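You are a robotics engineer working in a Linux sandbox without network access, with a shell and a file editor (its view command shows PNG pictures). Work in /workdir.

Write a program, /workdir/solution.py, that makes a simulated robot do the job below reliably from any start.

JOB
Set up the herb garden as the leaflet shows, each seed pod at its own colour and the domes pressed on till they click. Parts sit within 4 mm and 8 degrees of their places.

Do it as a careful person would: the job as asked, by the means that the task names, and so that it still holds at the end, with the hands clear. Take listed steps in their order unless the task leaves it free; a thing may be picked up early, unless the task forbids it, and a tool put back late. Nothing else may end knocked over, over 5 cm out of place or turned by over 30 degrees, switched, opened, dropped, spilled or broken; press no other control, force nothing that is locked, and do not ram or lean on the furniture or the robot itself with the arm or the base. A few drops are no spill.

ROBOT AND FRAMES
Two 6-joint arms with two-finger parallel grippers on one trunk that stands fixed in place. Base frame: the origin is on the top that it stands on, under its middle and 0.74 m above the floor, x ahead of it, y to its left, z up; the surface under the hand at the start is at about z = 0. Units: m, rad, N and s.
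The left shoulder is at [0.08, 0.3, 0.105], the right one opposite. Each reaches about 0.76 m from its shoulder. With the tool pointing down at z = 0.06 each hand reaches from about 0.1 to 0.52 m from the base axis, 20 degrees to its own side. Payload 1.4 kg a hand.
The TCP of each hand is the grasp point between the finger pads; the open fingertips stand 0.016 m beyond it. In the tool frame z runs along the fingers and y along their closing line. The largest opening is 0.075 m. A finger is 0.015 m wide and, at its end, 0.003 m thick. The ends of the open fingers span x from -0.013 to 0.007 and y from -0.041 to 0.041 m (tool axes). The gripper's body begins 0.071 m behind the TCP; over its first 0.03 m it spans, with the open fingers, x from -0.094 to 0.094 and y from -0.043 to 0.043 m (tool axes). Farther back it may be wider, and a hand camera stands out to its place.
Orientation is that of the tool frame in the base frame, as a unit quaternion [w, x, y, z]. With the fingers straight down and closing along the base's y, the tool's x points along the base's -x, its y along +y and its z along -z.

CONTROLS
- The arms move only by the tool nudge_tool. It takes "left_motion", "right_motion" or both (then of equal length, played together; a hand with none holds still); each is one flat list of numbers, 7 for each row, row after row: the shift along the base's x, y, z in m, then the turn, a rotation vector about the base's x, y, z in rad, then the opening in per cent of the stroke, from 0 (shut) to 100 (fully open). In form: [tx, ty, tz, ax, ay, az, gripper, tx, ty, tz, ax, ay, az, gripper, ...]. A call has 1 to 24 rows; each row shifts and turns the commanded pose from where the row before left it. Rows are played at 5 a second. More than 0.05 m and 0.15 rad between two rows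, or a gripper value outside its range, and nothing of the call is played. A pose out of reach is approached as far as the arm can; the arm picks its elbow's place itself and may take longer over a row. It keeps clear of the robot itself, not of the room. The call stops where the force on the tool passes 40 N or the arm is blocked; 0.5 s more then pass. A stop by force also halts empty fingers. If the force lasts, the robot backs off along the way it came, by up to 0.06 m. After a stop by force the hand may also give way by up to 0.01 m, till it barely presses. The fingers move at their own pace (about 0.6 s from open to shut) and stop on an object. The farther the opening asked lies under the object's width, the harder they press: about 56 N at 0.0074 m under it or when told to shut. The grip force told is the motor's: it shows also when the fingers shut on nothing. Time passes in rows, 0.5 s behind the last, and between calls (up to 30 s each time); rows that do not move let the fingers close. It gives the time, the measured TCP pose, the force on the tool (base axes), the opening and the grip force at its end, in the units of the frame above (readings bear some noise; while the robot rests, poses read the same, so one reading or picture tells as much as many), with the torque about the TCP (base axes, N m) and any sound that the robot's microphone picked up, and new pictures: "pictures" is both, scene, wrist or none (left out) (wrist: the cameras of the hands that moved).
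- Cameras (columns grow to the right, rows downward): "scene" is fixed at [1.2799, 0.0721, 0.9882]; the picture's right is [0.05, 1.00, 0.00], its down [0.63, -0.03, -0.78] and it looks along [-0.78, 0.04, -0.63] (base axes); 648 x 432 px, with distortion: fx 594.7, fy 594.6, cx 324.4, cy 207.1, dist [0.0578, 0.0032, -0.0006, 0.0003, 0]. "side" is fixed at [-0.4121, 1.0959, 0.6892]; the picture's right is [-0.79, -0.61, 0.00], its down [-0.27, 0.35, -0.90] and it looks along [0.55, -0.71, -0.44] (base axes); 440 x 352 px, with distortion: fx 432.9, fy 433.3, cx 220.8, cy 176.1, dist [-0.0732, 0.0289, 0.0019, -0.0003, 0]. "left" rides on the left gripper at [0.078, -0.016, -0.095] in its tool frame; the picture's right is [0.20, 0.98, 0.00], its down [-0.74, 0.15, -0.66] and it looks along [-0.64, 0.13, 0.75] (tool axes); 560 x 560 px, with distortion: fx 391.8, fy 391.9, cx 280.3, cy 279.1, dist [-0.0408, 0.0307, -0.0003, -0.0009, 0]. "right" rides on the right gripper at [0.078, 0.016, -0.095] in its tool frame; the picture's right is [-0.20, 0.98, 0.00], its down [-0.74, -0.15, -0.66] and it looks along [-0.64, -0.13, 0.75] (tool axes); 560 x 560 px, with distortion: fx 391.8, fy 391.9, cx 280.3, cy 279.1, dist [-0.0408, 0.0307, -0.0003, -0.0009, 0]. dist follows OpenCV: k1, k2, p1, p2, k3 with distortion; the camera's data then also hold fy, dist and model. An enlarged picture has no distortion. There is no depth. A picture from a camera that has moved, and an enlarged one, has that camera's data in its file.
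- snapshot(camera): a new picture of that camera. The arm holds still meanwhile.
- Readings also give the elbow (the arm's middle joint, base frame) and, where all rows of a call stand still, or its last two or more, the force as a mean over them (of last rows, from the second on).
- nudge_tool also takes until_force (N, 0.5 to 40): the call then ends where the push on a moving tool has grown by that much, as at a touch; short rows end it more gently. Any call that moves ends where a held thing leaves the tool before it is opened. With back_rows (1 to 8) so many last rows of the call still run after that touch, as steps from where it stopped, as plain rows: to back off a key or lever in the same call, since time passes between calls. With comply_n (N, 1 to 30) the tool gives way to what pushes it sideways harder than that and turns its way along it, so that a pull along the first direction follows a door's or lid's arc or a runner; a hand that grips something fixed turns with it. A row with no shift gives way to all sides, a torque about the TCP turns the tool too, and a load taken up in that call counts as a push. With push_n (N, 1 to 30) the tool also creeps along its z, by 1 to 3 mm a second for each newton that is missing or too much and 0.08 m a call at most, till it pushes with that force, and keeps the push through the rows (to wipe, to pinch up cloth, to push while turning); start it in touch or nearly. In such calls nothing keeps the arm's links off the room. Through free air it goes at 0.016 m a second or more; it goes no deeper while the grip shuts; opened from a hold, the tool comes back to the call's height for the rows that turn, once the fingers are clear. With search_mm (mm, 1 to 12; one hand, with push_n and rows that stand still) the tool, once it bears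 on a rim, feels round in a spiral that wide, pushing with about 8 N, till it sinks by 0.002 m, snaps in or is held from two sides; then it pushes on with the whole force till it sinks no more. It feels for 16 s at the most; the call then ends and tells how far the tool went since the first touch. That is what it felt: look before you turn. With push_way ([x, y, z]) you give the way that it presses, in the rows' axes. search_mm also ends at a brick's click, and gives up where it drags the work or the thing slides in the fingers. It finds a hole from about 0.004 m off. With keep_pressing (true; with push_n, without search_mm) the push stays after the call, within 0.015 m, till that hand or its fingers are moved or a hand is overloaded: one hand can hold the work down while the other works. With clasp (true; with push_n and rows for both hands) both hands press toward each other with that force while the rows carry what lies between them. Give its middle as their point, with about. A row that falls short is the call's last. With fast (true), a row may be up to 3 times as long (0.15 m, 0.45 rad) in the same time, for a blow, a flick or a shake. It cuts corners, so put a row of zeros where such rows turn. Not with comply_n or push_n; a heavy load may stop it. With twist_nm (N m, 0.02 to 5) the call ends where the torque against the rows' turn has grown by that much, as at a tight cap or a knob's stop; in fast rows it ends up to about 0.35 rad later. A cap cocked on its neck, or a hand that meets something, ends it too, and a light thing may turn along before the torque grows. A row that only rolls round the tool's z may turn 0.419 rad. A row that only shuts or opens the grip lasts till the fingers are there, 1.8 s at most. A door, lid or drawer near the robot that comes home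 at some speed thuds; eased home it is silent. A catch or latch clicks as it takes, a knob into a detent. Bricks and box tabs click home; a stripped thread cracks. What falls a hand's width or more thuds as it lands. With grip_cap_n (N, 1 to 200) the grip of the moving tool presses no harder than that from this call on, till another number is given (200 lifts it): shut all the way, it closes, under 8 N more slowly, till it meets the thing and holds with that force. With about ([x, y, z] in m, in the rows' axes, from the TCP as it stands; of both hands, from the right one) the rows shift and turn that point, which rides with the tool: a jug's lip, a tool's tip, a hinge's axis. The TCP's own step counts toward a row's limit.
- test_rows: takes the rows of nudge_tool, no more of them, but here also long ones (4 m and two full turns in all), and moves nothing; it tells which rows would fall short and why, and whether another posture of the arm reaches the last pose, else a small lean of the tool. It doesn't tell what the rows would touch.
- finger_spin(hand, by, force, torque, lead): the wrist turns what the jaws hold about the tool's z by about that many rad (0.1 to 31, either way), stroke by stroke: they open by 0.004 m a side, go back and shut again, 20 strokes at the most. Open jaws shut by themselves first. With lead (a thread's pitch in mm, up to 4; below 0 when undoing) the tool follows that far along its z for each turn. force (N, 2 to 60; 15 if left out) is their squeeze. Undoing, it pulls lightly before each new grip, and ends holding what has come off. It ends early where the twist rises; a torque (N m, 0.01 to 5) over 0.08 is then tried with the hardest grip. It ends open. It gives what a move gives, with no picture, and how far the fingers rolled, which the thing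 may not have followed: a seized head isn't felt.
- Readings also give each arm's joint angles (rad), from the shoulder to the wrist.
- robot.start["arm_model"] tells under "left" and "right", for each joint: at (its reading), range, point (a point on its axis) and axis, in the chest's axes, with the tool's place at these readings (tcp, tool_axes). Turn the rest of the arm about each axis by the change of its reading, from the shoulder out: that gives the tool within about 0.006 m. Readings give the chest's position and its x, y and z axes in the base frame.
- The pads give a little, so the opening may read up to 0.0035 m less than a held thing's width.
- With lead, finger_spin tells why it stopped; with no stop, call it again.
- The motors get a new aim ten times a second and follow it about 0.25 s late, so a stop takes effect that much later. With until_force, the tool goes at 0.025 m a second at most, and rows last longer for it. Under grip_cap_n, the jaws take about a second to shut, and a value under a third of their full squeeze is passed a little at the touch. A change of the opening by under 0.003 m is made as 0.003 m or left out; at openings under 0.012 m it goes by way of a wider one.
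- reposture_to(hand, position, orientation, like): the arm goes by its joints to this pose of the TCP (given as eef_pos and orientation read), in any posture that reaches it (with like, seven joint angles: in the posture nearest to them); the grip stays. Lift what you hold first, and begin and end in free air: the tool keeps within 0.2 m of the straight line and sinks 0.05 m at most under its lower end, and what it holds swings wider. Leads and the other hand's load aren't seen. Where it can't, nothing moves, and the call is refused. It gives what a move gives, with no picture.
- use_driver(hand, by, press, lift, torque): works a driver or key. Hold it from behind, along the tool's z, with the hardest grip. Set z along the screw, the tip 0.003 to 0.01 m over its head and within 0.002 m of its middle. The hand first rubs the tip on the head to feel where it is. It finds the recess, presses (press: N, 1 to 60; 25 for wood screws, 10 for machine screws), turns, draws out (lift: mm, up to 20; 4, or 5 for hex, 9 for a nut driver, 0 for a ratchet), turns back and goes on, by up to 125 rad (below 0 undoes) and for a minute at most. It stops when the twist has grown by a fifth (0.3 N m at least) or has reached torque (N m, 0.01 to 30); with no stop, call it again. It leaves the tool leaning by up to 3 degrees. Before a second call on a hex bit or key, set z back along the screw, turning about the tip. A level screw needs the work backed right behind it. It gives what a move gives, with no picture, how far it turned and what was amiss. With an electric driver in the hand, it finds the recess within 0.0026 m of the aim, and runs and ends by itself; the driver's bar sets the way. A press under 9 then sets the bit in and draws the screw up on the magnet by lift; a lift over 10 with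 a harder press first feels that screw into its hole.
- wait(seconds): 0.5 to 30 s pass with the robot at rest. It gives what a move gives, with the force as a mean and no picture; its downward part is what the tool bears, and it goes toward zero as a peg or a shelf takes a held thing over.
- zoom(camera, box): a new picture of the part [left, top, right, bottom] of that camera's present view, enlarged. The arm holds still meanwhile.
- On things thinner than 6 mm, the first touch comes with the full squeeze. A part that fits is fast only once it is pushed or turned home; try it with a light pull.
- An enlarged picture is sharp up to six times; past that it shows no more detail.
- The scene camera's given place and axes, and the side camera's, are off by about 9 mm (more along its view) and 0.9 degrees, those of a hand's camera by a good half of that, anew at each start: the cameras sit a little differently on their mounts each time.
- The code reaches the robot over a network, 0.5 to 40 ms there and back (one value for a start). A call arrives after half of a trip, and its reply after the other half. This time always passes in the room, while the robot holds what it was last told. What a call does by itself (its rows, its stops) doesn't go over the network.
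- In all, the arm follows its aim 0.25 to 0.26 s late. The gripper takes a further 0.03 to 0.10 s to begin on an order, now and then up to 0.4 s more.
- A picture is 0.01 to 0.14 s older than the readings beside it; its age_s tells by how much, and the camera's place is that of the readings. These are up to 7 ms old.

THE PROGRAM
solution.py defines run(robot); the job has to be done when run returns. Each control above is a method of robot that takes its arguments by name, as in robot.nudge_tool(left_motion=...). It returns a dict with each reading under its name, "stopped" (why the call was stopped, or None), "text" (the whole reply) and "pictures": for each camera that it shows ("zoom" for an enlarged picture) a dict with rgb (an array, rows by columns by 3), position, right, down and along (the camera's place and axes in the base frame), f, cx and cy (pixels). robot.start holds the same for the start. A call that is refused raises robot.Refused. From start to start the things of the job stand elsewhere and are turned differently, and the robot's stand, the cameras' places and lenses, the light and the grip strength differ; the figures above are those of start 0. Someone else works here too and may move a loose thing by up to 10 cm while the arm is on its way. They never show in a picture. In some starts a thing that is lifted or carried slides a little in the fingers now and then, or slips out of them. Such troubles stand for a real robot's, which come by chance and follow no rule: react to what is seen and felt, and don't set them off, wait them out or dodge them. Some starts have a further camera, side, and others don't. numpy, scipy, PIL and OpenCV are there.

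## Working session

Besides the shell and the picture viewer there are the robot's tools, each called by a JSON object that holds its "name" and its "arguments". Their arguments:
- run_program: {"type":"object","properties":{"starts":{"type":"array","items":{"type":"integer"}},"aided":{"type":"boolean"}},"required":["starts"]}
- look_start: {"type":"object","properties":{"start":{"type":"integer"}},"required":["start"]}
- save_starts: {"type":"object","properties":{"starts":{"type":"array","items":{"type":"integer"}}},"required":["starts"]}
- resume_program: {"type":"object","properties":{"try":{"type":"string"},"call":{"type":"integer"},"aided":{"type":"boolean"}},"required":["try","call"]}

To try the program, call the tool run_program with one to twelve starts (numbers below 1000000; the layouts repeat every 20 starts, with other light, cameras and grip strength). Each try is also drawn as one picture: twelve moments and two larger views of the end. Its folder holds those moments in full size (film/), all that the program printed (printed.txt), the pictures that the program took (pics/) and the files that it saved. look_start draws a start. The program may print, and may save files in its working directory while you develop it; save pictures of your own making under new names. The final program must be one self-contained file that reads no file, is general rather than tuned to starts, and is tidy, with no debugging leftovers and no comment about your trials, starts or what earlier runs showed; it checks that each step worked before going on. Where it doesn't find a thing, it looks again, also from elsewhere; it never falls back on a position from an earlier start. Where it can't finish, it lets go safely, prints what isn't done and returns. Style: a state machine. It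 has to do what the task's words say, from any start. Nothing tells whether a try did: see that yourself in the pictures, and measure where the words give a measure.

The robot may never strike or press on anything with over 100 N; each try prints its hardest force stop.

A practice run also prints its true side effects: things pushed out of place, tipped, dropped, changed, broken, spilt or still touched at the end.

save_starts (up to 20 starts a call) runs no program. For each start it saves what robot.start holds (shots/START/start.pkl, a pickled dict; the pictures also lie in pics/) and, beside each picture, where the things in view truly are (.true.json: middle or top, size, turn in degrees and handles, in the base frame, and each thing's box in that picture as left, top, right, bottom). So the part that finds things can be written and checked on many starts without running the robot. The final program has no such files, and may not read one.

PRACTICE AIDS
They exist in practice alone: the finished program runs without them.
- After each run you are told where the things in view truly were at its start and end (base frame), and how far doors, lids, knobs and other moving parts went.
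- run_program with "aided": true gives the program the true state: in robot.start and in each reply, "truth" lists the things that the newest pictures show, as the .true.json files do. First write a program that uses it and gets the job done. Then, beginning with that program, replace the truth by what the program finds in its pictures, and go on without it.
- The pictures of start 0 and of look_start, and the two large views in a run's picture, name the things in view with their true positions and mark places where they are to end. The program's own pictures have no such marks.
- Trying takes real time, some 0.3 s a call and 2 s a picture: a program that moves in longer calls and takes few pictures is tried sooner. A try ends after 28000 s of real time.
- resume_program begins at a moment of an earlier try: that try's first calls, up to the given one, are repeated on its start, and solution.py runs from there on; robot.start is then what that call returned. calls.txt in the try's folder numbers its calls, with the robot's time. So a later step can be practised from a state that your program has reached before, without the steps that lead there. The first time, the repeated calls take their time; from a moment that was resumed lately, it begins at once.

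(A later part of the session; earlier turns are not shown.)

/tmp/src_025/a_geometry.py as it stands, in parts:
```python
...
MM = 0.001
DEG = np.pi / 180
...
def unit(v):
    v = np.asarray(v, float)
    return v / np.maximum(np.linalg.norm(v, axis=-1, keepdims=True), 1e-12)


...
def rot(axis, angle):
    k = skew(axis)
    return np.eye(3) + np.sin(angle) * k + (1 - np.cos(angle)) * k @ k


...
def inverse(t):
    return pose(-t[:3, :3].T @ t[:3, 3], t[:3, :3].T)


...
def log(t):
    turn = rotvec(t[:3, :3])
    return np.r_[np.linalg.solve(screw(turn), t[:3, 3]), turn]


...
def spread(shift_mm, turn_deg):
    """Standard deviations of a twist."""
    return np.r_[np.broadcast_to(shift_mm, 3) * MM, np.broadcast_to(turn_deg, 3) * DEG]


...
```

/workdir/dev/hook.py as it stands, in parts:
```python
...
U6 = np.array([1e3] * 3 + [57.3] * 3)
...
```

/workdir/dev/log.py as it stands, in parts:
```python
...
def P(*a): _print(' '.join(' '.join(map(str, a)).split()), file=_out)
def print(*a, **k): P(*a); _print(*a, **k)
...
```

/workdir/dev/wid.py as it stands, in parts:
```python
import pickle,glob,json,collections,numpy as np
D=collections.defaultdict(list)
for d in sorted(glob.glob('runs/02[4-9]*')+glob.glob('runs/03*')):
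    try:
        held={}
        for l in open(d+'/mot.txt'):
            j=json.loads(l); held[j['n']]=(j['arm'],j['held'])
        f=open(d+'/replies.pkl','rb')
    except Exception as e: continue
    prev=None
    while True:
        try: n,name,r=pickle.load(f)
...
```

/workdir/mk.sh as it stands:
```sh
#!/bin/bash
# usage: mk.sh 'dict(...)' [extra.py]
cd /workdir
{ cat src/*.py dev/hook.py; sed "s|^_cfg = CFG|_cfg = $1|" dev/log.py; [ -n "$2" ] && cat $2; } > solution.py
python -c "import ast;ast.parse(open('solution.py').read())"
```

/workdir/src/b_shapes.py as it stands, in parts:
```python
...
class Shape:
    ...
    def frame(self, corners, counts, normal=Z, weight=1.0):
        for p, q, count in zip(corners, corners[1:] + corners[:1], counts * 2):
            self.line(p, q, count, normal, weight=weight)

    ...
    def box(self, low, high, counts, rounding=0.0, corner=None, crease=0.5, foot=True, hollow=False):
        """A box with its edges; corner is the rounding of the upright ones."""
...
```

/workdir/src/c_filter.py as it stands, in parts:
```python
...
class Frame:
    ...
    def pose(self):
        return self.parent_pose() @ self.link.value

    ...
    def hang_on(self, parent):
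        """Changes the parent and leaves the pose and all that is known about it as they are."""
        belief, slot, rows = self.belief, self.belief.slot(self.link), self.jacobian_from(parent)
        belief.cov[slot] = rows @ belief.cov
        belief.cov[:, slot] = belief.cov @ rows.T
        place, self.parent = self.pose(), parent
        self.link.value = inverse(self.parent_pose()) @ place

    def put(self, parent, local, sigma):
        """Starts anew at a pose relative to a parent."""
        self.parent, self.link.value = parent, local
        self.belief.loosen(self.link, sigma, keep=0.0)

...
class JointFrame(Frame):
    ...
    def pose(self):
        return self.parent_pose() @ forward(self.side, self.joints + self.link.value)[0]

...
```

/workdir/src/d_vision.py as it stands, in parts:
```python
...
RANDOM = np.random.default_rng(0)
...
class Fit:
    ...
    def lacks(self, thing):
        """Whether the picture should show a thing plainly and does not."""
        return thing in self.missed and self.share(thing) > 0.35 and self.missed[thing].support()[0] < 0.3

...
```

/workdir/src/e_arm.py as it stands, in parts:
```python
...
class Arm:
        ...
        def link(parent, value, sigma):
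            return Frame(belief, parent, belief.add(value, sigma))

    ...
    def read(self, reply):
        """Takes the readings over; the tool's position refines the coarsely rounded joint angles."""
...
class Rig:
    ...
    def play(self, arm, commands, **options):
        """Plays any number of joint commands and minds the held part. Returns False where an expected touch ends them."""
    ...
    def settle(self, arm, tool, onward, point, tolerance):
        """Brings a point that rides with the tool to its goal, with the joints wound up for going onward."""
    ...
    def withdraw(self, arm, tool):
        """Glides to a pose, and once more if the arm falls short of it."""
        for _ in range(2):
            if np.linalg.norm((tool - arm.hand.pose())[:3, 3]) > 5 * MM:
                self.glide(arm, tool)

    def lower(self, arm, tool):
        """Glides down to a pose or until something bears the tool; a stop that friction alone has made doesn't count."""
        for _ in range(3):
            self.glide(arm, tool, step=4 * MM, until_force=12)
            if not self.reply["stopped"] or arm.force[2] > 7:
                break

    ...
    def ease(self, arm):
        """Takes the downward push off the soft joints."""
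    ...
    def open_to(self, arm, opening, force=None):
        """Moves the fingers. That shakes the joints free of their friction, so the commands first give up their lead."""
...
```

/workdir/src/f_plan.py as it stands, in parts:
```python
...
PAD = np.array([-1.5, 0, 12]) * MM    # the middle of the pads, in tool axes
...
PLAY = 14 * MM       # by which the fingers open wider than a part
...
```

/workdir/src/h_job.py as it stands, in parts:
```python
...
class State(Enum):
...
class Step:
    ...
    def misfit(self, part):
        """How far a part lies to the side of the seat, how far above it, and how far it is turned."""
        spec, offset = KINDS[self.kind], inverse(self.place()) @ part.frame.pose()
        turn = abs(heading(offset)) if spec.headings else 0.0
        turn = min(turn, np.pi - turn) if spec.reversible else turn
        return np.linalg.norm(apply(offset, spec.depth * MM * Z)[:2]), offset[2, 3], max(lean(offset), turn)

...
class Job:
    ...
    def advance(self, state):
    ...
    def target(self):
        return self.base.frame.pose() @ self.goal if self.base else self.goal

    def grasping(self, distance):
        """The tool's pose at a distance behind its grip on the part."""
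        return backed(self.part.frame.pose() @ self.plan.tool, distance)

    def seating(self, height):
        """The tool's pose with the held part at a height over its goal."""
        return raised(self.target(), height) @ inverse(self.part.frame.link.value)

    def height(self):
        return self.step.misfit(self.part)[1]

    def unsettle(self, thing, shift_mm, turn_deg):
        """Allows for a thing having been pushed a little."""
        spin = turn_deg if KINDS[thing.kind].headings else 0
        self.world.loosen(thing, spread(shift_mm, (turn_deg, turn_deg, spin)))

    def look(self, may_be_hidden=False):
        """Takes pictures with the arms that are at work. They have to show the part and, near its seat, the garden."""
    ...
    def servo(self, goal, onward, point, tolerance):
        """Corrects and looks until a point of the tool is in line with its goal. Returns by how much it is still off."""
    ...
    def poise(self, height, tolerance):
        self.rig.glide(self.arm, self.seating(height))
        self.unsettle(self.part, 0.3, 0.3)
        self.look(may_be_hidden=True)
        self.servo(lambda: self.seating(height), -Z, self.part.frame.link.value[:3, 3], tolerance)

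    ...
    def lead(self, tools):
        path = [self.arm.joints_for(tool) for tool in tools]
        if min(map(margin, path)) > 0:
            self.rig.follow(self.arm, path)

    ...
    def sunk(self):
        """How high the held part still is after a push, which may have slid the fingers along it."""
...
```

```bash
cd /workdir; grep -n -E '^(SLIP_ON|plan)' runs/031_start112/log.txt | tail -8; L=$(grep -n '^SLIP_ON' runs/031_start112/log.txt | tail -1 | cut -d: -f1); sed -n "$((L-12)),\$p" runs/031_start112/log.txt | cut -c1-200 | head -120
```

```text
276:plan left cost 2.2 tilt 5 az -75>-5 (0, 0, 9) from [241. -41. 17.]
290:SLIP_ON n=397 t=643 dome
323:plan left cost 2.4 tilt 10 az -60>-50 (0, 0, 9) from [ 241. -103. 17.]
337:SLIP_ON n=469 t=749 dome
355:plan left cost 3.2 tilt 14 az -75>-50 (0, 0, 9) from [ 241. -165. 17.]
373:SLIP_ON n=514 t=816 dome
391:plan right cost 3.2 tilt 15 az 15>55 (0, 0, 9) from [ 241. -227. 18.]
411:SLIP_ON n=561 t=888 dome
settle [1.3 0.5]
@549 dome:71/10 hand [-0.3 0.1 0.4 -0.3 -0.2 -0.2]
GRASP n=549 t=873 dome
#551 grip_c=7 F [1 0 0] w 45.6 g 7 z 44.1
@552 dome:83/9 hand [-1. -0.2 1.8 0. 1.4 -0.3]
@554 dome:89/9 hand [-1.2 -0.3 2. -0.1 1.6 -0.3]
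CARRY n=554 t=878 dome
ALIGN n=556 t=884 dome
@557 tank:69/7 dome:81/9 hand [-1.3 -0.3 2. -0.1 1.8 -0.3] seat [-1.4 -0.2 40.7 -0. 0.7 -0.2]
@559 tank:74/6 dome:83/9 hand [-1.3 -0.3 2.1 -0.1 1.8 -0.3] seat [ 2.3 0.7 18.5 -0.3 -0.3 0.2]
settle [0.5]
@561 tank:74/6 dome:86/9 hand [-1.3 -0.3 2.1 -0.1 1.9 -0.3] seat [ 0.2 0.6 17.6 0.2 -0.2 -0.1]
SLIP_ON n=561 t=888 dome
#564 until_=12 F [ 0 -1 5] w 45.8 g 8 z 115.4
@565 tank:75/5 dome:78/8 hand [-1.5 -0.3 1.6 0.5 1.8 -0.4] seat [ 0.8 -0.2 9.5 -1.2 -1.4 0. ]
@568 tank:74/5 dome:80/8 hand [-1.5 -0.3 1.4 0.7 1.7 -0.5] seat [ 0.2 0.2 9.6 -0.8 0.4 0.1]
settle [8.1 1.8 0.5]
@572 tank:74/6 dome:84/9 hand [-1.5 -0.3 1.3 0.9 1.5 -0.6] seat [-0. -0.4 16.9 -0.2 0.2 -0. ]
#575 until_=12 F [ 0 -2 4] w 45.6 g 8 z 113.7
@576 tank:77/5 dome:80/7 hand [-0.3 -0.2 -0.7 -0.5 -0.6 -0.2] seat [ 0.7 -0.2 9.8 2.7 -1.9 0.1]
@578 tank:78/5 dome:70/8 hand [-0.4 -0.1 -0.5 -0.2 -0.5 -0.3] seat [ 0.7 0.1 10.5 -0.3 -0.1 0.3]
settle [1.2 1.7 0.4]
@582 tank:79/5 dome:74/9 hand [-0.4 -0.1 -0.5 -0.1 -0.6 -0.3] seat [ 0.3 -0. 15.4 -0.3 0.3 0.1]
#585 until_=12 F [-3 -5 3] w 45.6 g 7 z 111.2
@586 tank:84/5 dome:73/8 hand [-0.3 0.3 -2.1 0.7 -1.2 -0.5] seat [ 0.6 -0. 8.5 -0.9 -1.4 -0.2]
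@588 tank:82/5 dome:74/8 hand [-0.1 0.5 -2.5 1.1 -1.5 -0.6] seat [ 0.4 -0. 9. -0.6 0.4 -0.4]
settle [2.2 1.7 0.4]
@592 tank:78/5 dome:65/8 hand [-0. 0.5 -2.5 1.2 -1.6 -0.6] seat [-0. -1.2 16.3 -0.3 0.3 -0.4]
#595 until_=12 F [ 0 -1 6] w 45.6 g 8 z 112.6
@596 tank:84/5 dome:74/8 hand [-0. 0.7 -2.7 1.4 -1.4 -0.7] seat [ 0.2 0.5 10.6 1.1 -0.2 0.1]
#597 push_n=4 F [3 2 9] w 45.6 g 8 z 112.4
@598 tank:85/5 dome:75/8 hand [-0. 0.7 -2.9 1.3 -1.2 -0.7] seat [ 0.1 0.5 10.7 1.4 0.2 0.1]
RELEASE n=598 t=947 dome
CHECK n=602 t=952 dome
@603 tank:79/6 dome:63/10 hand [ 0.9 -2.4 24. -6.5 -7.3 0.9] seat [-2. -0.9 11.8 8.7 -1.1 0.1]
PRESS n=603 t=952 dome
#610 grip_c=10 F [0 0 0] w 0.0 g 4 z 168.4
@611 tank:81/2 dome:32/10 hand [ 18. -2.7 52.4 -35.3 2.7 -93.5] seat [-1.3 -0.7 11. 8.9 -1. 0.1]
settle [0.5 0.8]
@614 tank:83/1 !dome:24/10 hand [ 13.5 -3.7 41.4 -35.4 4.3 -93.7] seat [-1.3 -0.7 11. 8.8 -0.8 0.1]
RECOVER n=614 t=975 dome !! Unseen ['dome']
FIND n=615 t=978 dome
@617 purple:90/5c19 yellow:96/5c2 pink:84/5 gauge:64/6 pot:49/6 pot:41/6 tank:77/6 deck:56/4 dome:79/8 dome:77/8 post:72/8 !pot:30/6
@619 yellow:93/5c0 pink:93/5c19 gauge:73/6 pot:50/6c30 tank:81/4 deck:64/3 dome:82/8 post:78/8 !pot:25/6
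@624 green:75/4c18 purple:79/5c7 yellow:94/5c0 pink:94/5 gauge:88/6 pot:50/6c30 tank:70/7 deck:69/5 lamp:57/2 dome:58/7 dome:48/5 dome:58/8 !pot:22/5c0 !pot:31/6c2 !pot:16/4c0
@628 yellow:94/5c2 pink:89/5 gauge:38/6 pot:44/2 pot:40/6 pot:41/6 tank:78/7 deck:57/4 dome:82/3 dome:84/8
@631 green:69/3c17 pink:97/5 gauge:64/6 pot:54/2 pot:34/6 pot:38/2 pot:49/4 tank:59/7 deck:56/3 lamp:39/6 dome:77/3 dome:50/5 dome:64/3
@635 yellow:93/5c4 pink:93/5 gauge:46/5c28 pot:41/6 pot:34/5 tank:70/4 deck:67/2 dome:73/6 post:88/4
@637 yellow:95/5c2 pink:91/5 gauge:47/6 pot:49/2 pot:41/6 pot:34/6 tank:79/4 deck:59/3 dome:73/3 dome:73/8 post:79/8
@640 yellow:95/5c1 pink:93/5 gauge:67/6 pot:40/6 pot:43/6 tank:67/4 deck:79/3 dome:43/4 dome:68/8 post:62/8 !pot:22/3c0
@642 green:77/5c19 purple:76/5c10 yellow:93/5c1 pink:95/5 gauge:56/6 pot:43/5c17 pot:43/6 pot:48/6 tank:67/6 deck:61/5 lamp:33/6 dome:63/8 dome:51/8 dome:69/8 !pot:40/5c12
@645
@649 post:88/4
@651 green:88/5 purple:92/5c14 pot:45/6 pot:47/6 tank:81/4 deck:58/3 lamp:85/5 dome:73/8 dome:73/8
@654
@657 tank:64/1 lamp:84/9
CHOOSE n=657 t=1098
FIND n=657 t=1098 dome
@659 yellow:93/5c0 pink:93/5c19 gauge:75/6 pot:51/6 tank:81/4 deck:65/3 dome:84/8 post:79/8 !pot:25/6
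@662 green:78/5 purple:88/5c18 yellow:94/5c3 pink:93/5 gauge:50/6 pot:39/6 pot:43/6 pot:35/6 pot:50/6 tank:80/6 deck:55/5 dome:79/8 dome:65/8 dome:81/7
@666 green:79/4c19 purple:79/5c7 yellow:95/5c1 pink:91/5 gauge:87/6 pot:48/6c29 tank:71/7 deck:67/5 lamp:50/3 dome:57/7 dome:54/5 dome:58/8 !pot:23/5c0 !pot:34/6c2 !pot:17/4c0
@670 yellow:94/5c2 pink:90/5 gauge:41/6 pot:49/2 pot:40/6 pot:38/6 tank:78/7 deck:58/4 dome:81/3 dome:84/8
@673 green:71/3c17 pink:96/5 gauge:61/6 pot:55/2 pot:33/6 pot:39/2 pot:49/4 tank:60/7 deck:52/3 lamp:45/6 dome:76/4 dome:51/5 dome:65/3
@677 yellow:99/5c5 pink:91/5 gauge:42/5c28 pot:36/6 pot:34/5 tank:71/4 deck:64/2 dome:72/6 post:86/4
@679 yellow:95/5c2 pink:93/5 gauge:42/6 pot:52/2 pot:39/6 pot:34/6 tank:82/4 deck:59/3 dome:76/3 dome:73/8 post:78/8
adopt dome scan [543. 79. 39. 70. 70. -69.]
@681 dome:31/10 hand [-66.1 7. 226.6 2.8 86.8 8. ]
@685 yellow:95/5c1 pink:93/5 gauge:70/6 pot:43/6 pot:43/6 tank:69/4 deck:79/3 dome:41/4 dome:68/8 post:67/8 !pot:22/3c0
@687 green:74/5c20 purple:75/5c9 yellow:93/5c1 pink:96/5 gauge:53/6 pot:44/5c26 pot:41/6 pot:46/6 pot:41/5c28 tank:67/6 deck:61/4 lamp:44/6 dome:64/8 dome:51/8 dome:72/8
@690
@694 post:81/4
@696 green:87/5 purple:88/5c14 pot:43/6 pot:54/1 pot:46/6 tank:81/4 deck:57/3 lamp:85/5 dome:74/8 dome:73/8 dome:88/2
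@699
@702 tank:68/1 lamp:83/9
CHOOSE n=702 t=1259
FIND n=702 t=1259 dome
@706 pink:91/5 gauge:52/5 pot:40/6 pot:42/2 tank:54/3 deck:68/1 dome:51/3
@708 pink:95/5 gauge:51/5 pot:40/6 pot:47/4 tank:58/3 deck:70/1 dome:49/4
@712 pink:93/3 pot:40/4 tank:92/1 deck:50/1 post:81/3
@716
adopt dome scan [538. -48. 41. -69. 70. 68.]
@719 !dome:27/10 hand [ 128.1 -547.6 162.3 11.2 101. -61.9]
@724 post:87/4
@726 yellow:98/5c5 pink:96/5 gauge:41/5c29 pot:38/6 pot:39/5 tank:71/4 deck:70/2 dome:71/6 post:89/4
@730 green:65/2c18 pink:98/5 gauge:62/6 pot:52/2 pot:36/6 pot:45/2 pot:51/3 tank:61/7 deck:50/3 lamp:47/6 dome:75/3 dome:52/5 dome:65/3
@733 yellow:92/5c2 pink:92/5 gauge:43/6 pot:57/1 pot:45/6 pot:38/6 tank:81/4 deck:59/3 dome:79/3 dome:76/8 post:77/8
adopt dome scan [535. 80. 43. 69. 70. -69.]
@735 !dome:29/10 hand [-69.4 9.2 235. 2.8 86.5 7.8]
@739 yellow:97/5c1 pink:96/5 gauge:69/6 pot:43/6 pot:43/6 tank:71/4 deck:79/3 dome:42/4 dome:70/8 post:67/8 !pot:22/3c0
@742 yellow:95/5c2 pink:94/5 gauge:40/6 pot:48/2 pot:39/6 pot:36/6 tank:78/7 deck:59/4 dome:84/3 dome:84/8
@745
@749 green:76/5c20 purple:79/5c10 yellow:93/5c1 pink:96/5 gauge:51/6 pot:46/5c20 pot:43/6 pot:47/6 tank:70/6 deck:64/5 lamp:36/6 dome:63/8 dome:51/8 dome:69/8 !pot:41/5c11
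@753 green:86/5 purple:92/5c14 pot:42/6 pot:49/2 pot:46/6 tank:83/4 deck:58/3 lamp:85/5 dome:72/8 dome:70/8 dome:83/3
@755 lamp:84/9
CHOOSE n=755 t=1436
Not done: dome, post, lamp
labels [[144, 0, 0, 1], [3, 204, 0, 4], [5, 0, 192, 0], [0, 1, 0, 237]]
real 2402
```

```bash
cd /workdir; cat > dev/crop.py <<'E'
import sys,cv2,glob,numpy as np
run=sys.argv[1]; box=[int(v) for v in sys.argv[3].split(',')]; sc=float(sys.argv[4]); cols=int(sys.argv[5]) if len(sys.argv)>5 else 3
ims=[]
for n in sys.argv[2].split(','):
    if n[0]=='o': im=cv2.imread(f'/workdir/runs/{run}/o{int(n[1:]):04d}.jpg')
    else: im=cv2.imread(glob.glob(f'/workdir/runs/{run}/pics/{int(n):03d}_*.png')[0])[::-1,::-1]
    im=cv2.resize(im[box[1]:box[3],box[0]:box[2]],None,fx=sc,fy=sc,interpolation=cv2.INTER_CUBIC); cv2.putText(im,n,(5,20),0,.6,(0,255,255),2); ims.append(im)
while len(ims)%cols: ims.append(0*ims[0])
cv2.imwrite('/workdir/pics/a.png',np.vstack([np.hstack(ims[k:k+cols]) for k in range(0,len(ims),cols)]))
E
ls runs/031_start112/pics | grep png | grep -E '^(59|60|61)'; python dev/crop.py 031_start112 592,596,603,o592,o596,o603 130,130,430,430 1.7
```

```text
590_right.png
592_right.png
594_right.png
597_right.png
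600_right.png
602_right.png
605_right.png
607_right.png
610_right.png
614_right.png
617_right.pngTraceback (most recent call last):
  File "/workdir/dev/crop.py", line 6, in <module>
    else: im=cv2.imread(glob.glob(f'/workdir/runs/{run}/pics/{int(n):03d}_*.png')[0])[::-1,::-1]
                        ~~~~~~~~~~~~~~~~~~~~~~~~~~~~~~~~~~~~~~~~~~~~~~~~~~~~~~~~~^^^
IndexError: list index out of range
```

View /workdir/pics/a.png

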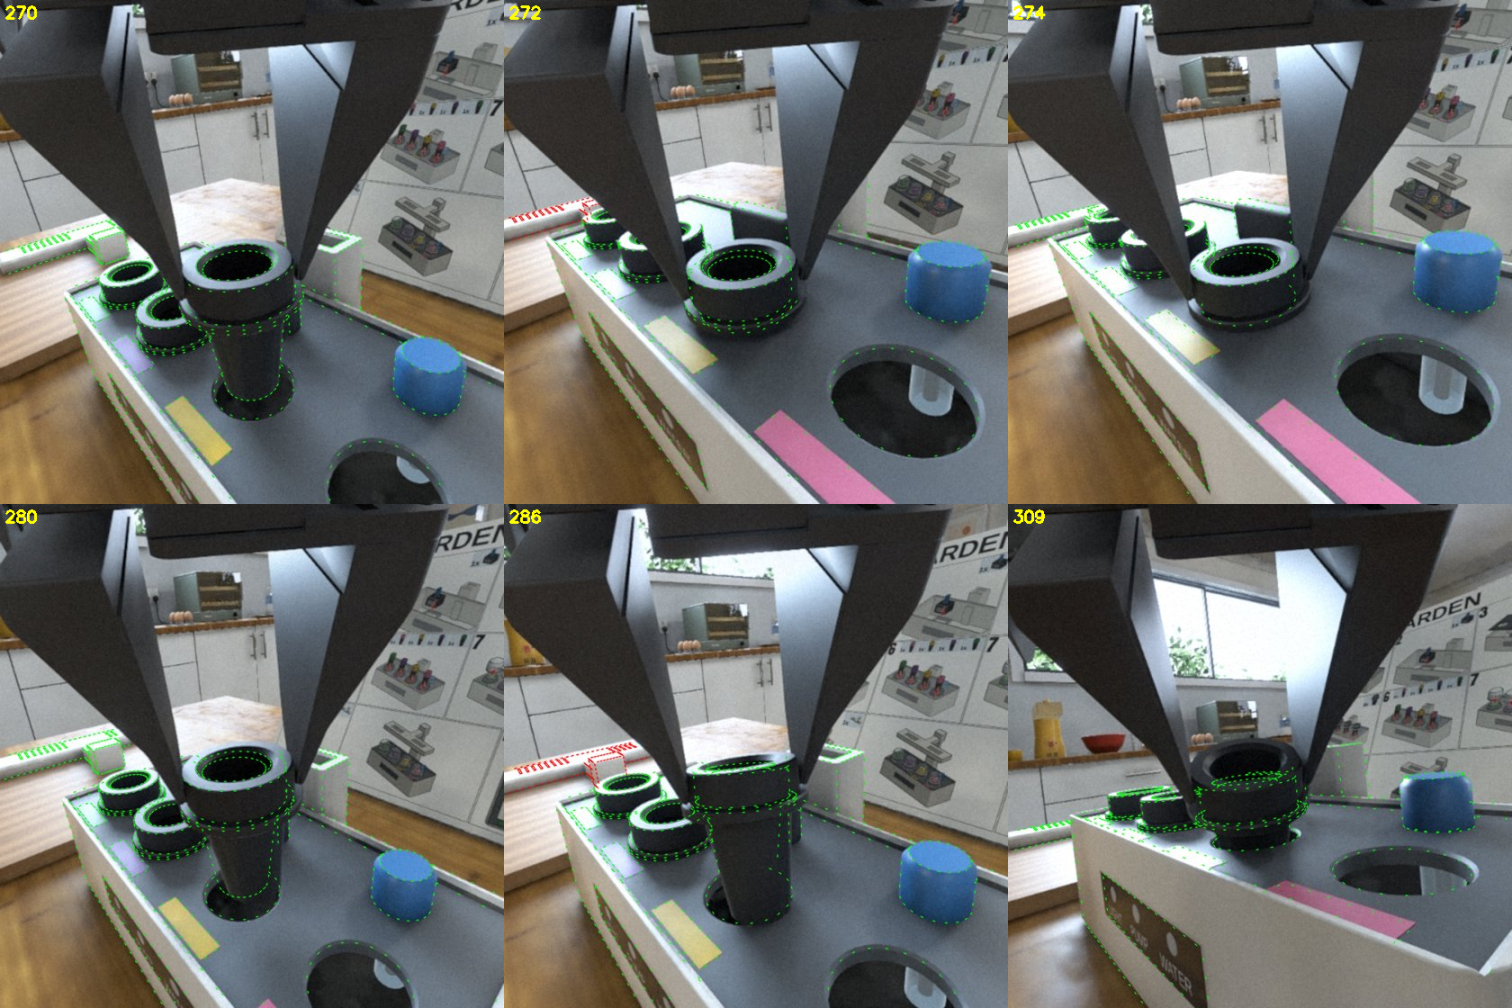

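```bash
cd /workdir; python - <<'E'
import re
s=open('dev/crop.py').read()
s=s.replace("else: im=cv2.imread(glob.glob(f'/workdir/runs/{run}/pics/{int(n):03d}_*.png')[0])[::-1,::-1]",
"else: im=cv2.imread(byn[int(n)])[::-1,::-1]")
s=s.replace("ims=[]\n","""ims=[]
import pickle
f=open(f'/workdir/runs/{run}/replies.pkl','rb'); ns=[]
try:
    while True:
        n,name,r=pickle.load(f)
        if name=='snapshot': ns.append(n)
except Exception: pass
files=sorted((p for p in glob.glob(f'/workdir/runs/{run}/pics/*.png') if int(p.split('/')[-1].split('_')[0])>0),key=lambda p:int(p.split('/')[-1].split('_')[0]))
print(len(ns),len(files)); byn=dict(zip(ns,files))
""")
open('dev/crop.py','w').write(s)
E
python dev/crop.py 031_start112 592,596,603,o592,o596,o603 130,130,430,430 1.7
```

```text
247 247
```

View /workdir/pics/a.png

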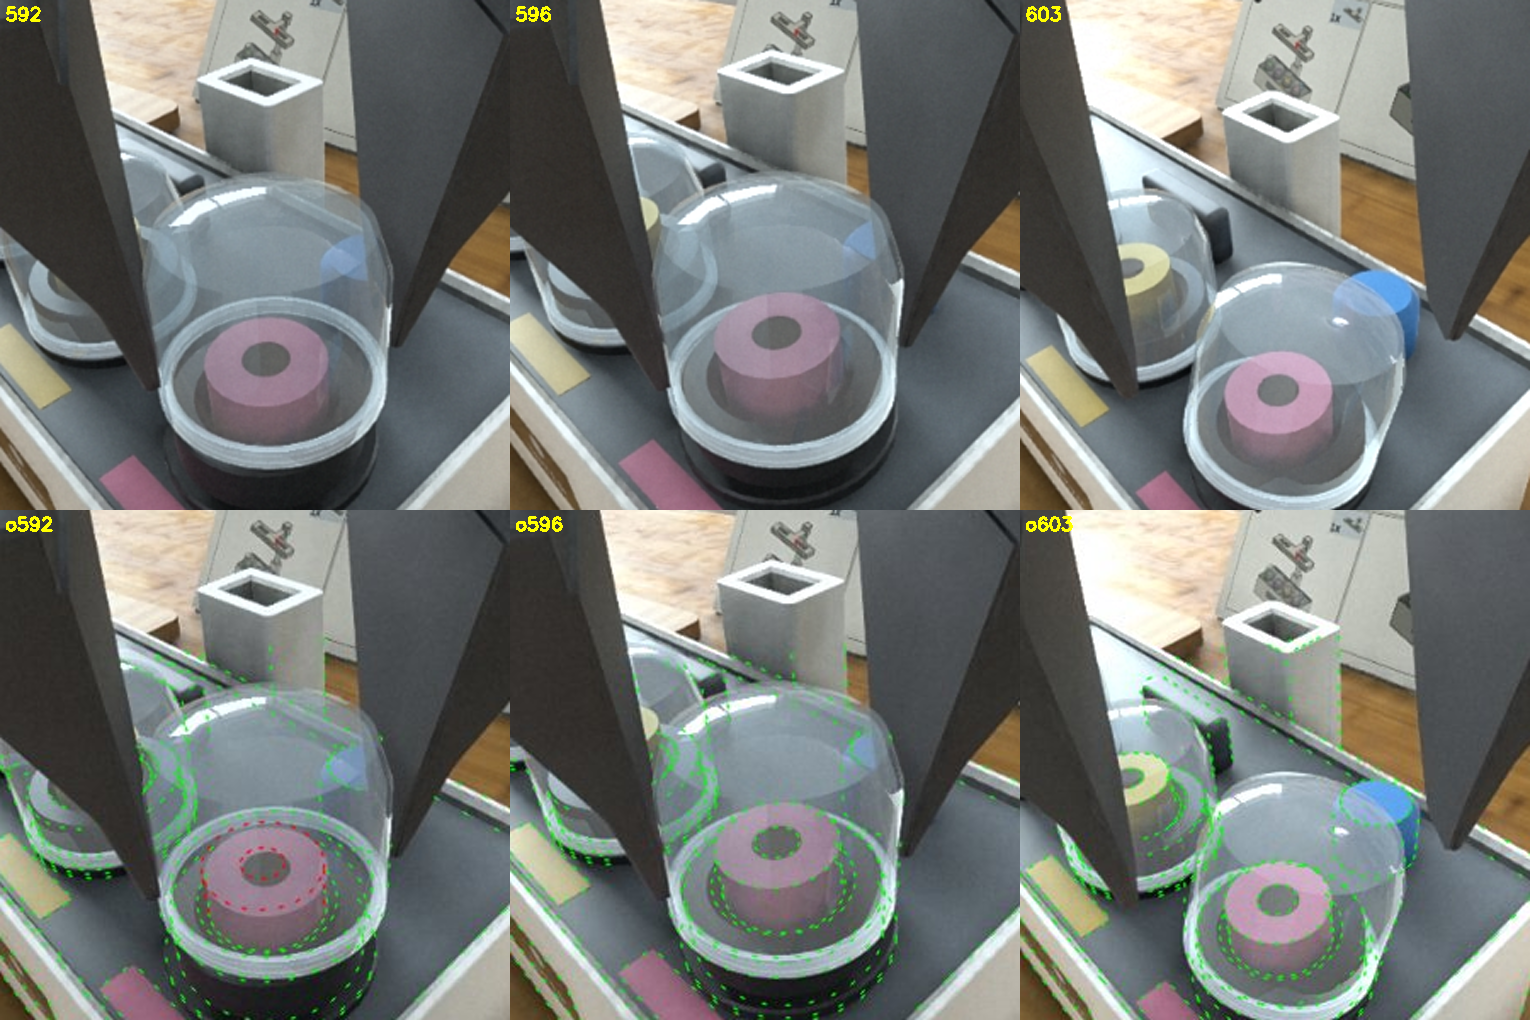

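```bash
cd /workdir; ls shots | tr '\n' ' '; ls runs/031_start112 | grep -v -E '^(o|j|a)[0-9]' ; f=$(ls shots/3/pics/*scene*.true.json); python - <<E
import json
d=json.load(open("$f"))
for t in (d if isinstance(d,list) else d.get('things',d)): print(t)
E
```

```text
0 1 10 11 12 13 14 15 16 17 18 19 2 3 4 5 6 7 8 9 calls.txt
film
film.png
log.txt
mot.txt
pics
printed.txt
replies.pkl
solution.py
{'name': 'herb garden tank', 'centre': [0.33, 0.153, 0.053], 'size': [0.266, 0.143, 0.105], 'yaw': -92.0, 'tilt': 0, 'foot_top_z': [0.0, 0.105], 'box': [246, 181, 397, 301]}
{'name': 'water pump', 'centre': [0.463, -0.06, 0.043], 'size': [0.04, 0.03, 0.054], 'yaw': -90.0, 'tilt': 0, 'foot_top_z': [0.016, 0.07], 'box': [168, 226, 197, 256]}
{'name': 'growing deck', 'centre': [0.317, 0.369, 0.03], 'size': [0.257, 0.106, 0.028], 'yaw': 1.0, 'tilt': 0, 'foot_top_z': [0.016, 0.044], 'box': [353, 246, 478, 386]}
{'name': 'water gauge', 'centre': [0.463, -0.15, 0.039], 'size': [0.025, 0.025, 0.069], 'yaw': -90.0, 'tilt': 0, 'foot_top_z': [0.004, 0.073], 'box': [138, 201, 155, 228]}
{'name': 'net pot', 'centre': [0.385, -0.042, 0.033], 'size': [0.048, 0.046, 0.058], 'yaw': -90.0, 'tilt': 0, 'foot_top_z': [0.004, 0.062], 'box': [204, 202, 230, 231]}
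{'name': 'basil seed pod', 'centre': [0.309, -0.166, 0.036], 'size': [0.024, 0.023, 0.064], 'yaw': -90.0, 'tilt': 0, 'foot_top_z': [0.004, 0.068], 'box': [191, 154, 206, 180]}
{'name': 'net pot', 'centre': [0.385, -0.104, 0.033], 'size': [0.048, 0.046, 0.058], 'yaw': -90.0, 'tilt': 0, 'foot_top_z': [0.004, 0.062], 'box': [181, 188, 207, 216]}
{'name': 'thyme seed pod', 'centre': [0.309, -0.042, 0.036], 'size': [0.024, 0.023, 0.064], 'yaw': -90.0, 'tilt': 0, 'foot_top_z': [0.004, 0.068], 'box': [236, 180, 250, 206]}
{'name': 'net pot', 'centre': [0.385, -0.166, 0.033], 'size': [0.048, 0.046, 0.058], 'yaw': -90.0, 'tilt': 0, 'foot_top_z': [0.004, 0.062], 'box': [159, 175, 184, 203]}
{'name': 'dill seed pod', 'centre': [0.309, -0.228, 0.036], 'size': [0.024, 0.023, 0.064], 'yaw': -90.0, 'tilt': 0, 'foot_top_z': [0.004, 0.068], 'box': [170, 141, 185, 167]}
{'name': 'net pot', 'centre': [0.385, -0.228, 0.033], 'size': [0.048, 0.046, 0.058], 'yaw': -90.0, 'tilt': 0, 'foot_top_z': [0.004, 0.062], 'box': [138, 161, 162, 190]}
{'name': 'chive seed pod', 'centre': [0.309, -0.104, 0.036], 'size': [0.024, 0.023, 0.064], 'yaw': -90.0, 'tilt': 0, 'foot_top_z': [0.004, 0.068], 'box': [213, 166, 227, 192]}
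{'name': 'lamp post', 'centre': [0.463, -0.228, 0.077], 'size': [0.024, 0.014, 0.145], 'yaw': -90.0, 'tilt': 0, 'foot_top_z': [0.004, 0.149], 'box': [97, 155, 131, 212]}
{'name': 'grow lamp', 'centre': [0.316, 0.503, 0.033], 'size': [0.236, 0.125, 0.034], 'yaw': -179.0, 'tilt': 0, 'foot_top_z': [0.016, 0.05], 'box': [452, 303, 557, 436]}
{'name': 'pod dome', 'centre': [0.235, -0.042, 0.037], 'size': [0.048, 0.048, 0.042], 'yaw': -90.0, 'tilt': 0, 'foot_top_z': [0.016, 0.058], 'box': [256, 162, 280, 189]}
{'name': 'pod dome', 'centre': [0.235, -0.104, 0.037], 'size': [0.048, 0.048, 0.042], 'yaw': -90.0, 'tilt': 0, 'foot_top_z': [0.016, 0.058], 'box': [233, 149, 257, 176]}
```

```bash
cd /workdir; grep -h -i -E 'search' runs/0*/log.txt | cut -c1-260 | head -20; grep -n -A14 'def seek' dev/x*.py | head -60
```

```text
#529 push_n=8 search=4 !! the left tool went since the first touch: [0.0018, -0.0008, -0.0023] F [ 3 0 14] w 46.7 g 6 z 125.2
#543 push_n=8 search=4 !! the left tool went since the first touch: [0.008, 0.004, -0.0002] F [ 1 1 12] w 46.5 g 6 z 128.4
#431 push_n=8 search=4 !! the left tool went since the first touch: [0.0007, -0.0013, -0.0101] F [ 3 -1 11] w 46.0 g 10 z 98.3
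#446 push_n=8 search=4 !! the left tool went since the first touch: [0.0017, 0.0006, -0.0034] F [-4 1 12] w 45.5 g 8 z 91.8
#489 push_n=8 search=4 !! the left tool went since the first touch: [-0.0029, 0.0005, -0.0143] stopped in row 5 (left hand): it sank and bears again, or is held from two sides; the comma F [0 0 0] w 46.2 g 9 z 89.0
#264 push_n=7 search=4 !! the right tool went since the first touch: [0.0006, -0.0002, -0.0021] F [ 2 2 11] w 41.3 g 9 z 104.2
#447 push_n=8 search=4 !! the left tool went since the first touch: [0.0004, 0.0005, -0.007] stopped in row 5 (left hand): it sank and bears again, or is held from two sides; the command F [-1 1 -1] w 47.2 g 10 z 105.5
#436 push_n=8 search=4 !! the left tool went since the first touch: [0.0019, 0.0, -0.0187] stopped in row 5 (left hand): it sank and bears again, or is held from two sides; the commanded F [-1 -1 0] w 46.8 g 7 z 89.5
#369 push_n=7 search=4 !! the right tool went since the first touch: [0.0006, -0.0002, -0.0018] F [ 1 -4 8] w 22.6 g 8 z 107.9
#428 push_n=8 search=4 !! the left tool went since the first touch: [-0.0033, -0.0023, -0.007] stopped in row 5 (left hand): it sank and bears again, or is held from two sides; the comma F [-3 1 -2] w 46.3 g 10 z 102.6
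#444 push_n=8 search=4 !! the left tool went since the first touch: [-0.0008, -0.0005, -0.0025] F [ 5 0 12] w 45.8 g 8 z 94.2
#500 push_n=8 search=4 !! the right tool went since the first touch: [0.0032, 0.0035, -0.0103] stopped in row 5 (right hand): it sank and bears again, or is held from two sides; the comm F [1 0 1] w 45.9 g 10 z 116.7
#513 push_n=8 search=4 !! the right tool went since the first touch: [0.0013, 0.0016, -0.006] F [-5 -8 11] w 46.0 g 10 z 105.5
#189 push_n=5 search=4 !! the left tool went since the first touch: [0.0011, -0.0006, -0.0072] stopped in row 6 (left hand): it sank and bears again, or is held from two sides; the comma F [0 0 0] w 45.1 g 10 z 105.9
#241 push_n=5 search=4 !! the left tool went since the first touch: [0.0005, 0.0, -0.0155] stopped in row 6 (left hand): it sank and bears again, or is held from two sides; the commanded F [0 1 0] w 45.8 g 7 z 97.6
#304 push_n=5 search=4 !! the left tool went since the first touch: [0.0022, 0.0019, -0.0078] stopped in row 6 (left hand): it sank and bears again, or is held from two sides; the comman F [0 0 0] w 45.5 g 9 z 108.3
#396 push_n=5 search=4 !! the left tool went since the first touch: [0.0011, 0.0006, -0.0018] F [-6 4 7] w 44.4 g 19 z 114.9
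#445 push_n=5 search=4 !! the left tool went since the first touch: [0.0002, 0.0005, -0.0017] F [-6 3 7] w 44.4 g 18 z 113.5
#185 push_n=5 search=4 !! the left tool went since the first touch: [0.0016, -0.0008, -0.0094] stopped in row 6 (left hand): it sank and bears again, or is held from two sides; the comma F [0 0 0] w 45.6 g 9 z 98.6
#238 push_n=5 search=4 !! the left tool went since the first touch: [-0.0015, -0.0001, -0.0143] stopped in row 6 (left hand): it sank and bears again, or is held from two sides; the comm F [ 0 -1 0] w 45.6 g 7 z 98.5
dev/x6.py:22:        def seek(e):
dev/x6.py-23-            rig.lower(arm, at(e, 11)); rig.play(arm, [arm.command] * 6, push_n=5, push_way=[0., 0., -1.], search_mm=4); arm.command = arm.joints; P('TEXT', rig.reply['text'][:400])
dev/x6.py-24-        S = dict(plain=lambda e: rig.lower(arm, at(e, 6)), hookY=lambda e: hook(e, ways()[0]), hookX=lambda e: hook(e, ways()[1]), spiral=spiral, seek=seek)
dev/x6.py-25-        for k in range(15):
dev/x6.py-26-            name = list(S)[k % len(S)]; c = rig.clicks; l0 = part.frame.link.value
dev/x6.py-27-            e = rot(Z, RANDOM.uniform(0, 7)) @ X * 1.2
dev/x6.py-28-            rig.settle(arm, at(e, 17), -Z, part.frame.link.value[:3, 3], .7 * MM)
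dev/x6.py-29-            S[name](e); f1 = arm.force.round()
dev/x6.py-30-            if name != 'seek': rig.lower(arm, job.seating(3 * MM))
dev/x6.py-31-            h = job.sunk() * 1e3; d = log(inverse(l0) @ part.frame.link.value) * U6
dev/x6.py-32-            res.append((name, grip, round(h))); P('TRIAL', name, grip, '%.1f' % h, f1, arm.force.round(), 'slide', d.round(1), 'click' * (rig.clicks > c))
dev/x6.py-33-            if rig.clicks > c: dome.clicked = True; break
dev/x6.py-34-            rig.ease(arm)
dev/x6.py-35-            off = log(inverse(job.grasping(0)) @ arm.hand.pose())
dev/x6.py-36-            if h < 4.5 and (np.linalg.norm(off[:3]) > 4.5 * MM or np.linalg.norm(off[3:]) > 5 * DEG):
--
dev/x7.py:22:        def seek(e):
dev/x7.py-23-            rig.lower(arm, at(e, 11)); rig.play(arm, [arm.command] * 6, push_n=5, push_way=[0., 0., -1.], search_mm=4); arm.command = arm.joints; P('TEXT', rig.reply['text'][:400])
dev/x7.py-24-        S = dict(plain=lambda e: rig.lower(arm, at(e, 6)), hookY=lambda e: hook(e, ways()[0]))
dev/x7.py-25-        for k in range(8):
dev/x7.py-26-            name = list(S)[k % len(S)]; c = rig.clicks; l0 = part.frame.link.value
dev/x7.py-27-            e = rot(Z, RANDOM.uniform(0, 7)) @ X * 1.2
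dev/x7.py-28-            rig.settle(arm, at(e, 17), -Z, part.frame.link.value[:3, 3], .7 * MM)
dev/x7.py-29-            S[name](e); f1 = arm.force.round()
dev/x7.py-30-            if name != 'seek': rig.lower(arm, job.seating(3 * MM))
dev/x7.py-31-            h = job.sunk() * 1e3; d = log(inverse(l0) @ part.frame.link.value) * U6
dev/x7.py-32-            res.append((name, grip, round(h))); P('TRIAL', name, grip, '%.1f' % h, f1, arm.force.round(), 'slide', d.round(1), 'click' * (rig.clicks > c))
dev/x7.py-33-            if rig.clicks > c: dome.clicked = True; break
dev/x7.py-34-            rig.ease(arm)
dev/x7.py-35-            off = log(inverse(job.grasping(0)) @ arm.hand.pose())
dev/x7.py-36-            if h < 4.5 and (np.linalg.norm(off[:3]) > 4.5 * MM or np.linalg.norm(off[3:]) > 5 * DEG):
```

```bash
cd /workdir; cat > dev/x9.py <<'E'


def extra(job):
    s = job.steps
    job.steps = [s[0], s[2], s[4], s[6], s[12], s[14]]
    state = State.SURVEY
    for dome in (s[12], s[14]):
        while not (state is State.SLIP_ON and job.step is dome):
            P(state.name, job.rig.robot.n); state = job.advance(state)
            if state is State.DONE: break
        if state is State.DONE: break
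        arm, rig, part, goal = job.arm, job.rig, job.part, job.goal
        def across(): return unit((inverse(job.target()) @ arm.hand.pose())[:3, 1] * [1, 1, 0])
        def tool(e, h, tilt=0, a=X): return job.target() @ pose((e + h * Z) * MM, rot(np.cross(Z, a), tilt * DEG)) @ inverse(l0)
        def seek(e, side):
            rig.lower(arm, tool(e, 12)); rig.play(arm, [arm.command] * 6, push_n=4, push_way=[0., 0., -1.], search_mm=3); arm.command = arm.joints
        def hook(e, side):
            a = side * across(); H = ((1, 17, 2), (3, 21, 14), (3, 17, 14), (3, 14, 14), (-3, 14, 14), (-4, 11.5, 8), (-4, 8.5, 2), (-2, 5.5, 0), (0, 4, 0))
            rows = [row for p, q in zip(H, H[1:]) for row in np.linspace(p, q, 4)[1:]]
            n = rig.robot.n; job.lead([tool(e + a * x, h, t, a) for x, h, t in rows]); P('hook calls', rig.robot.n - n)
            rig.lower(arm, tool(0 * e, 4))
        def rosette(e, side):
            tools = [tool(e + rot(Z, k * 0.6) @ X * 2.4 * np.sin(k * np.pi / 3), 14 - 6.5 * k / 42) for k in range(43)]
            job.lead(tools); rig.lower(arm, tool(0 * e, 4))
        def nudge(e, side):
            a = side * across()
            rig.lower(arm, tool(e + 2.5 * a, 12))
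            arm.held = None; part.frame.hang_on(job.base.frame)
            rig.open_to(arm, 54 * MM)
            job.lead([tool(e + a * x, 12) for x in (1, -1, -3, -5, -6, -6, -4, -2, 0, 2, 4, 5, 5, 3, 1, 0)])
            rig.open_to(arm, 62 * MM)
            part.frame.put(job.base.frame, job.goal @ pose(5 * MM * Z), spread((1.2, 1.2, 4), (5, 5, 0)))
        gone = False
        try:
          for k, f in enumerate([nudge, seek, hook, rosette] * 3):
            job.poise(17 * MM, 0.9 * MM); l0 = part.frame.link.value
            fit = job.look(True)
            if fit.lacks(job.base): P('POT GONE'); gone = True; break
            e = rot(Z, RANDOM.uniform(0, 7)) @ X * 1.0
            rig.settle(arm, tool(e, 17), -Z, l0[:3, 3], .5 * MM); c = rig.clicks
            f(e, (-1) ** (k // 4)); F = arm.force[2]
            if arm.held: h = job.sunk() * 1e3; d = log(inverse(l0) @ part.frame.link.value) * U6
            else: job.look(True); job.look(True); h = job.height() * 1e3; d = np.zeros(6)
            P('TRIAL', f.__name__, 'h %.1f' % h, 'lean %.0f' % (job.step.misfit(part)[2] / DEG), 'Fz %.0f' % F, 'w %.1f' % (arm.width * 1e3), 'g %.0f' % rig.reply[arm.name + '_grip_force'], 'slide %.1f %.1f' % (np.linalg.norm(d[:3]), np.linalg.norm(d[3:])), 'click' * (rig.clicks > c))
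            if rig.clicks > c: dome.clicked = True; break
            rig.ease(arm)
            off = log(inverse(job.grasping(0)) @ arm.hand.pose())
            if not arm.held or (h < 6 and (np.linalg.norm(off[:3]) > 4.5 * MM or np.linalg.norm(off[3:]) > 7 * DEG)):
                arm.held = None; part.frame.hang_on(job.base.frame); job.unsettle(part, 1, 1.5)
                rig.open_to(arm, job.plan.grip.width * MM + PLAY); job.look(True)
                level = lambda: job.target() @ pose(max(job.height(), 0) * Z) @ job.plan.tool
                job.servo(level, level()[:3, 2], PAD, 2 * MM)
                part.frame.hang_on(arm.hand); rig.open_to(arm, 0, 7); job.unsettle(part, 1.5, 1.5 if h < 6 else 5); job.look(True); arm.held = part
            rig.withdraw(arm, job.seating(19 * MM)); job.unsettle(part, 1, 1.5)
          state = State.RELEASE if dome.clicked else State.SLIP_ON
        except Trouble as t:
          P('BENCH TROUBLE', repr(t)); job.trouble = t; state = State.RECOVER
        state = job.advance(state)
    while state is not State.DONE:
        P(state.name, job.rig.robot.n); state = job.advance(state)
        if job.step.setbacks > 3 and not job.arm.held and state is not State.DONE: state = job.advance(State.FINISH)
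    return True
E
cat > dev/tr9.py <<'E'
import glob,sys,collections
T=collections.defaultdict(list)
for f in sorted(glob.glob(f'/workdir/runs/{sys.argv[1]}*/log.txt')):
    k=0
    for l in open(f):
        if l.startswith('TRIAL'):
            v=l.split()
            if k%12==0: print(f'\n{f.split("/")[-2][-3:]} w{v[9]} g{v[11]}:',end='')
            k+=1; bad=float(v[3])>7 or float(v[5])>7; T[v[1]].append(not bad)
            print(f" {v[1][0]}{float(v[3]):3.0f}/{v[5]}°{'X' if bad else ' '}s{float(v[13]):.0f}{'*' if 'click' in l else ''}",end='')
        elif 'POT GONE' in l or 'RECOVER' in l or 'BENCH' in l: print(' ',l.strip()[:30],end=''); k=0
print(); print({k:(sum(v),len(v)) for k,v in T.items()})
E
./mk.sh "dict(draw=1,save=())" dev/x9.py
```

```text
(no output)
```

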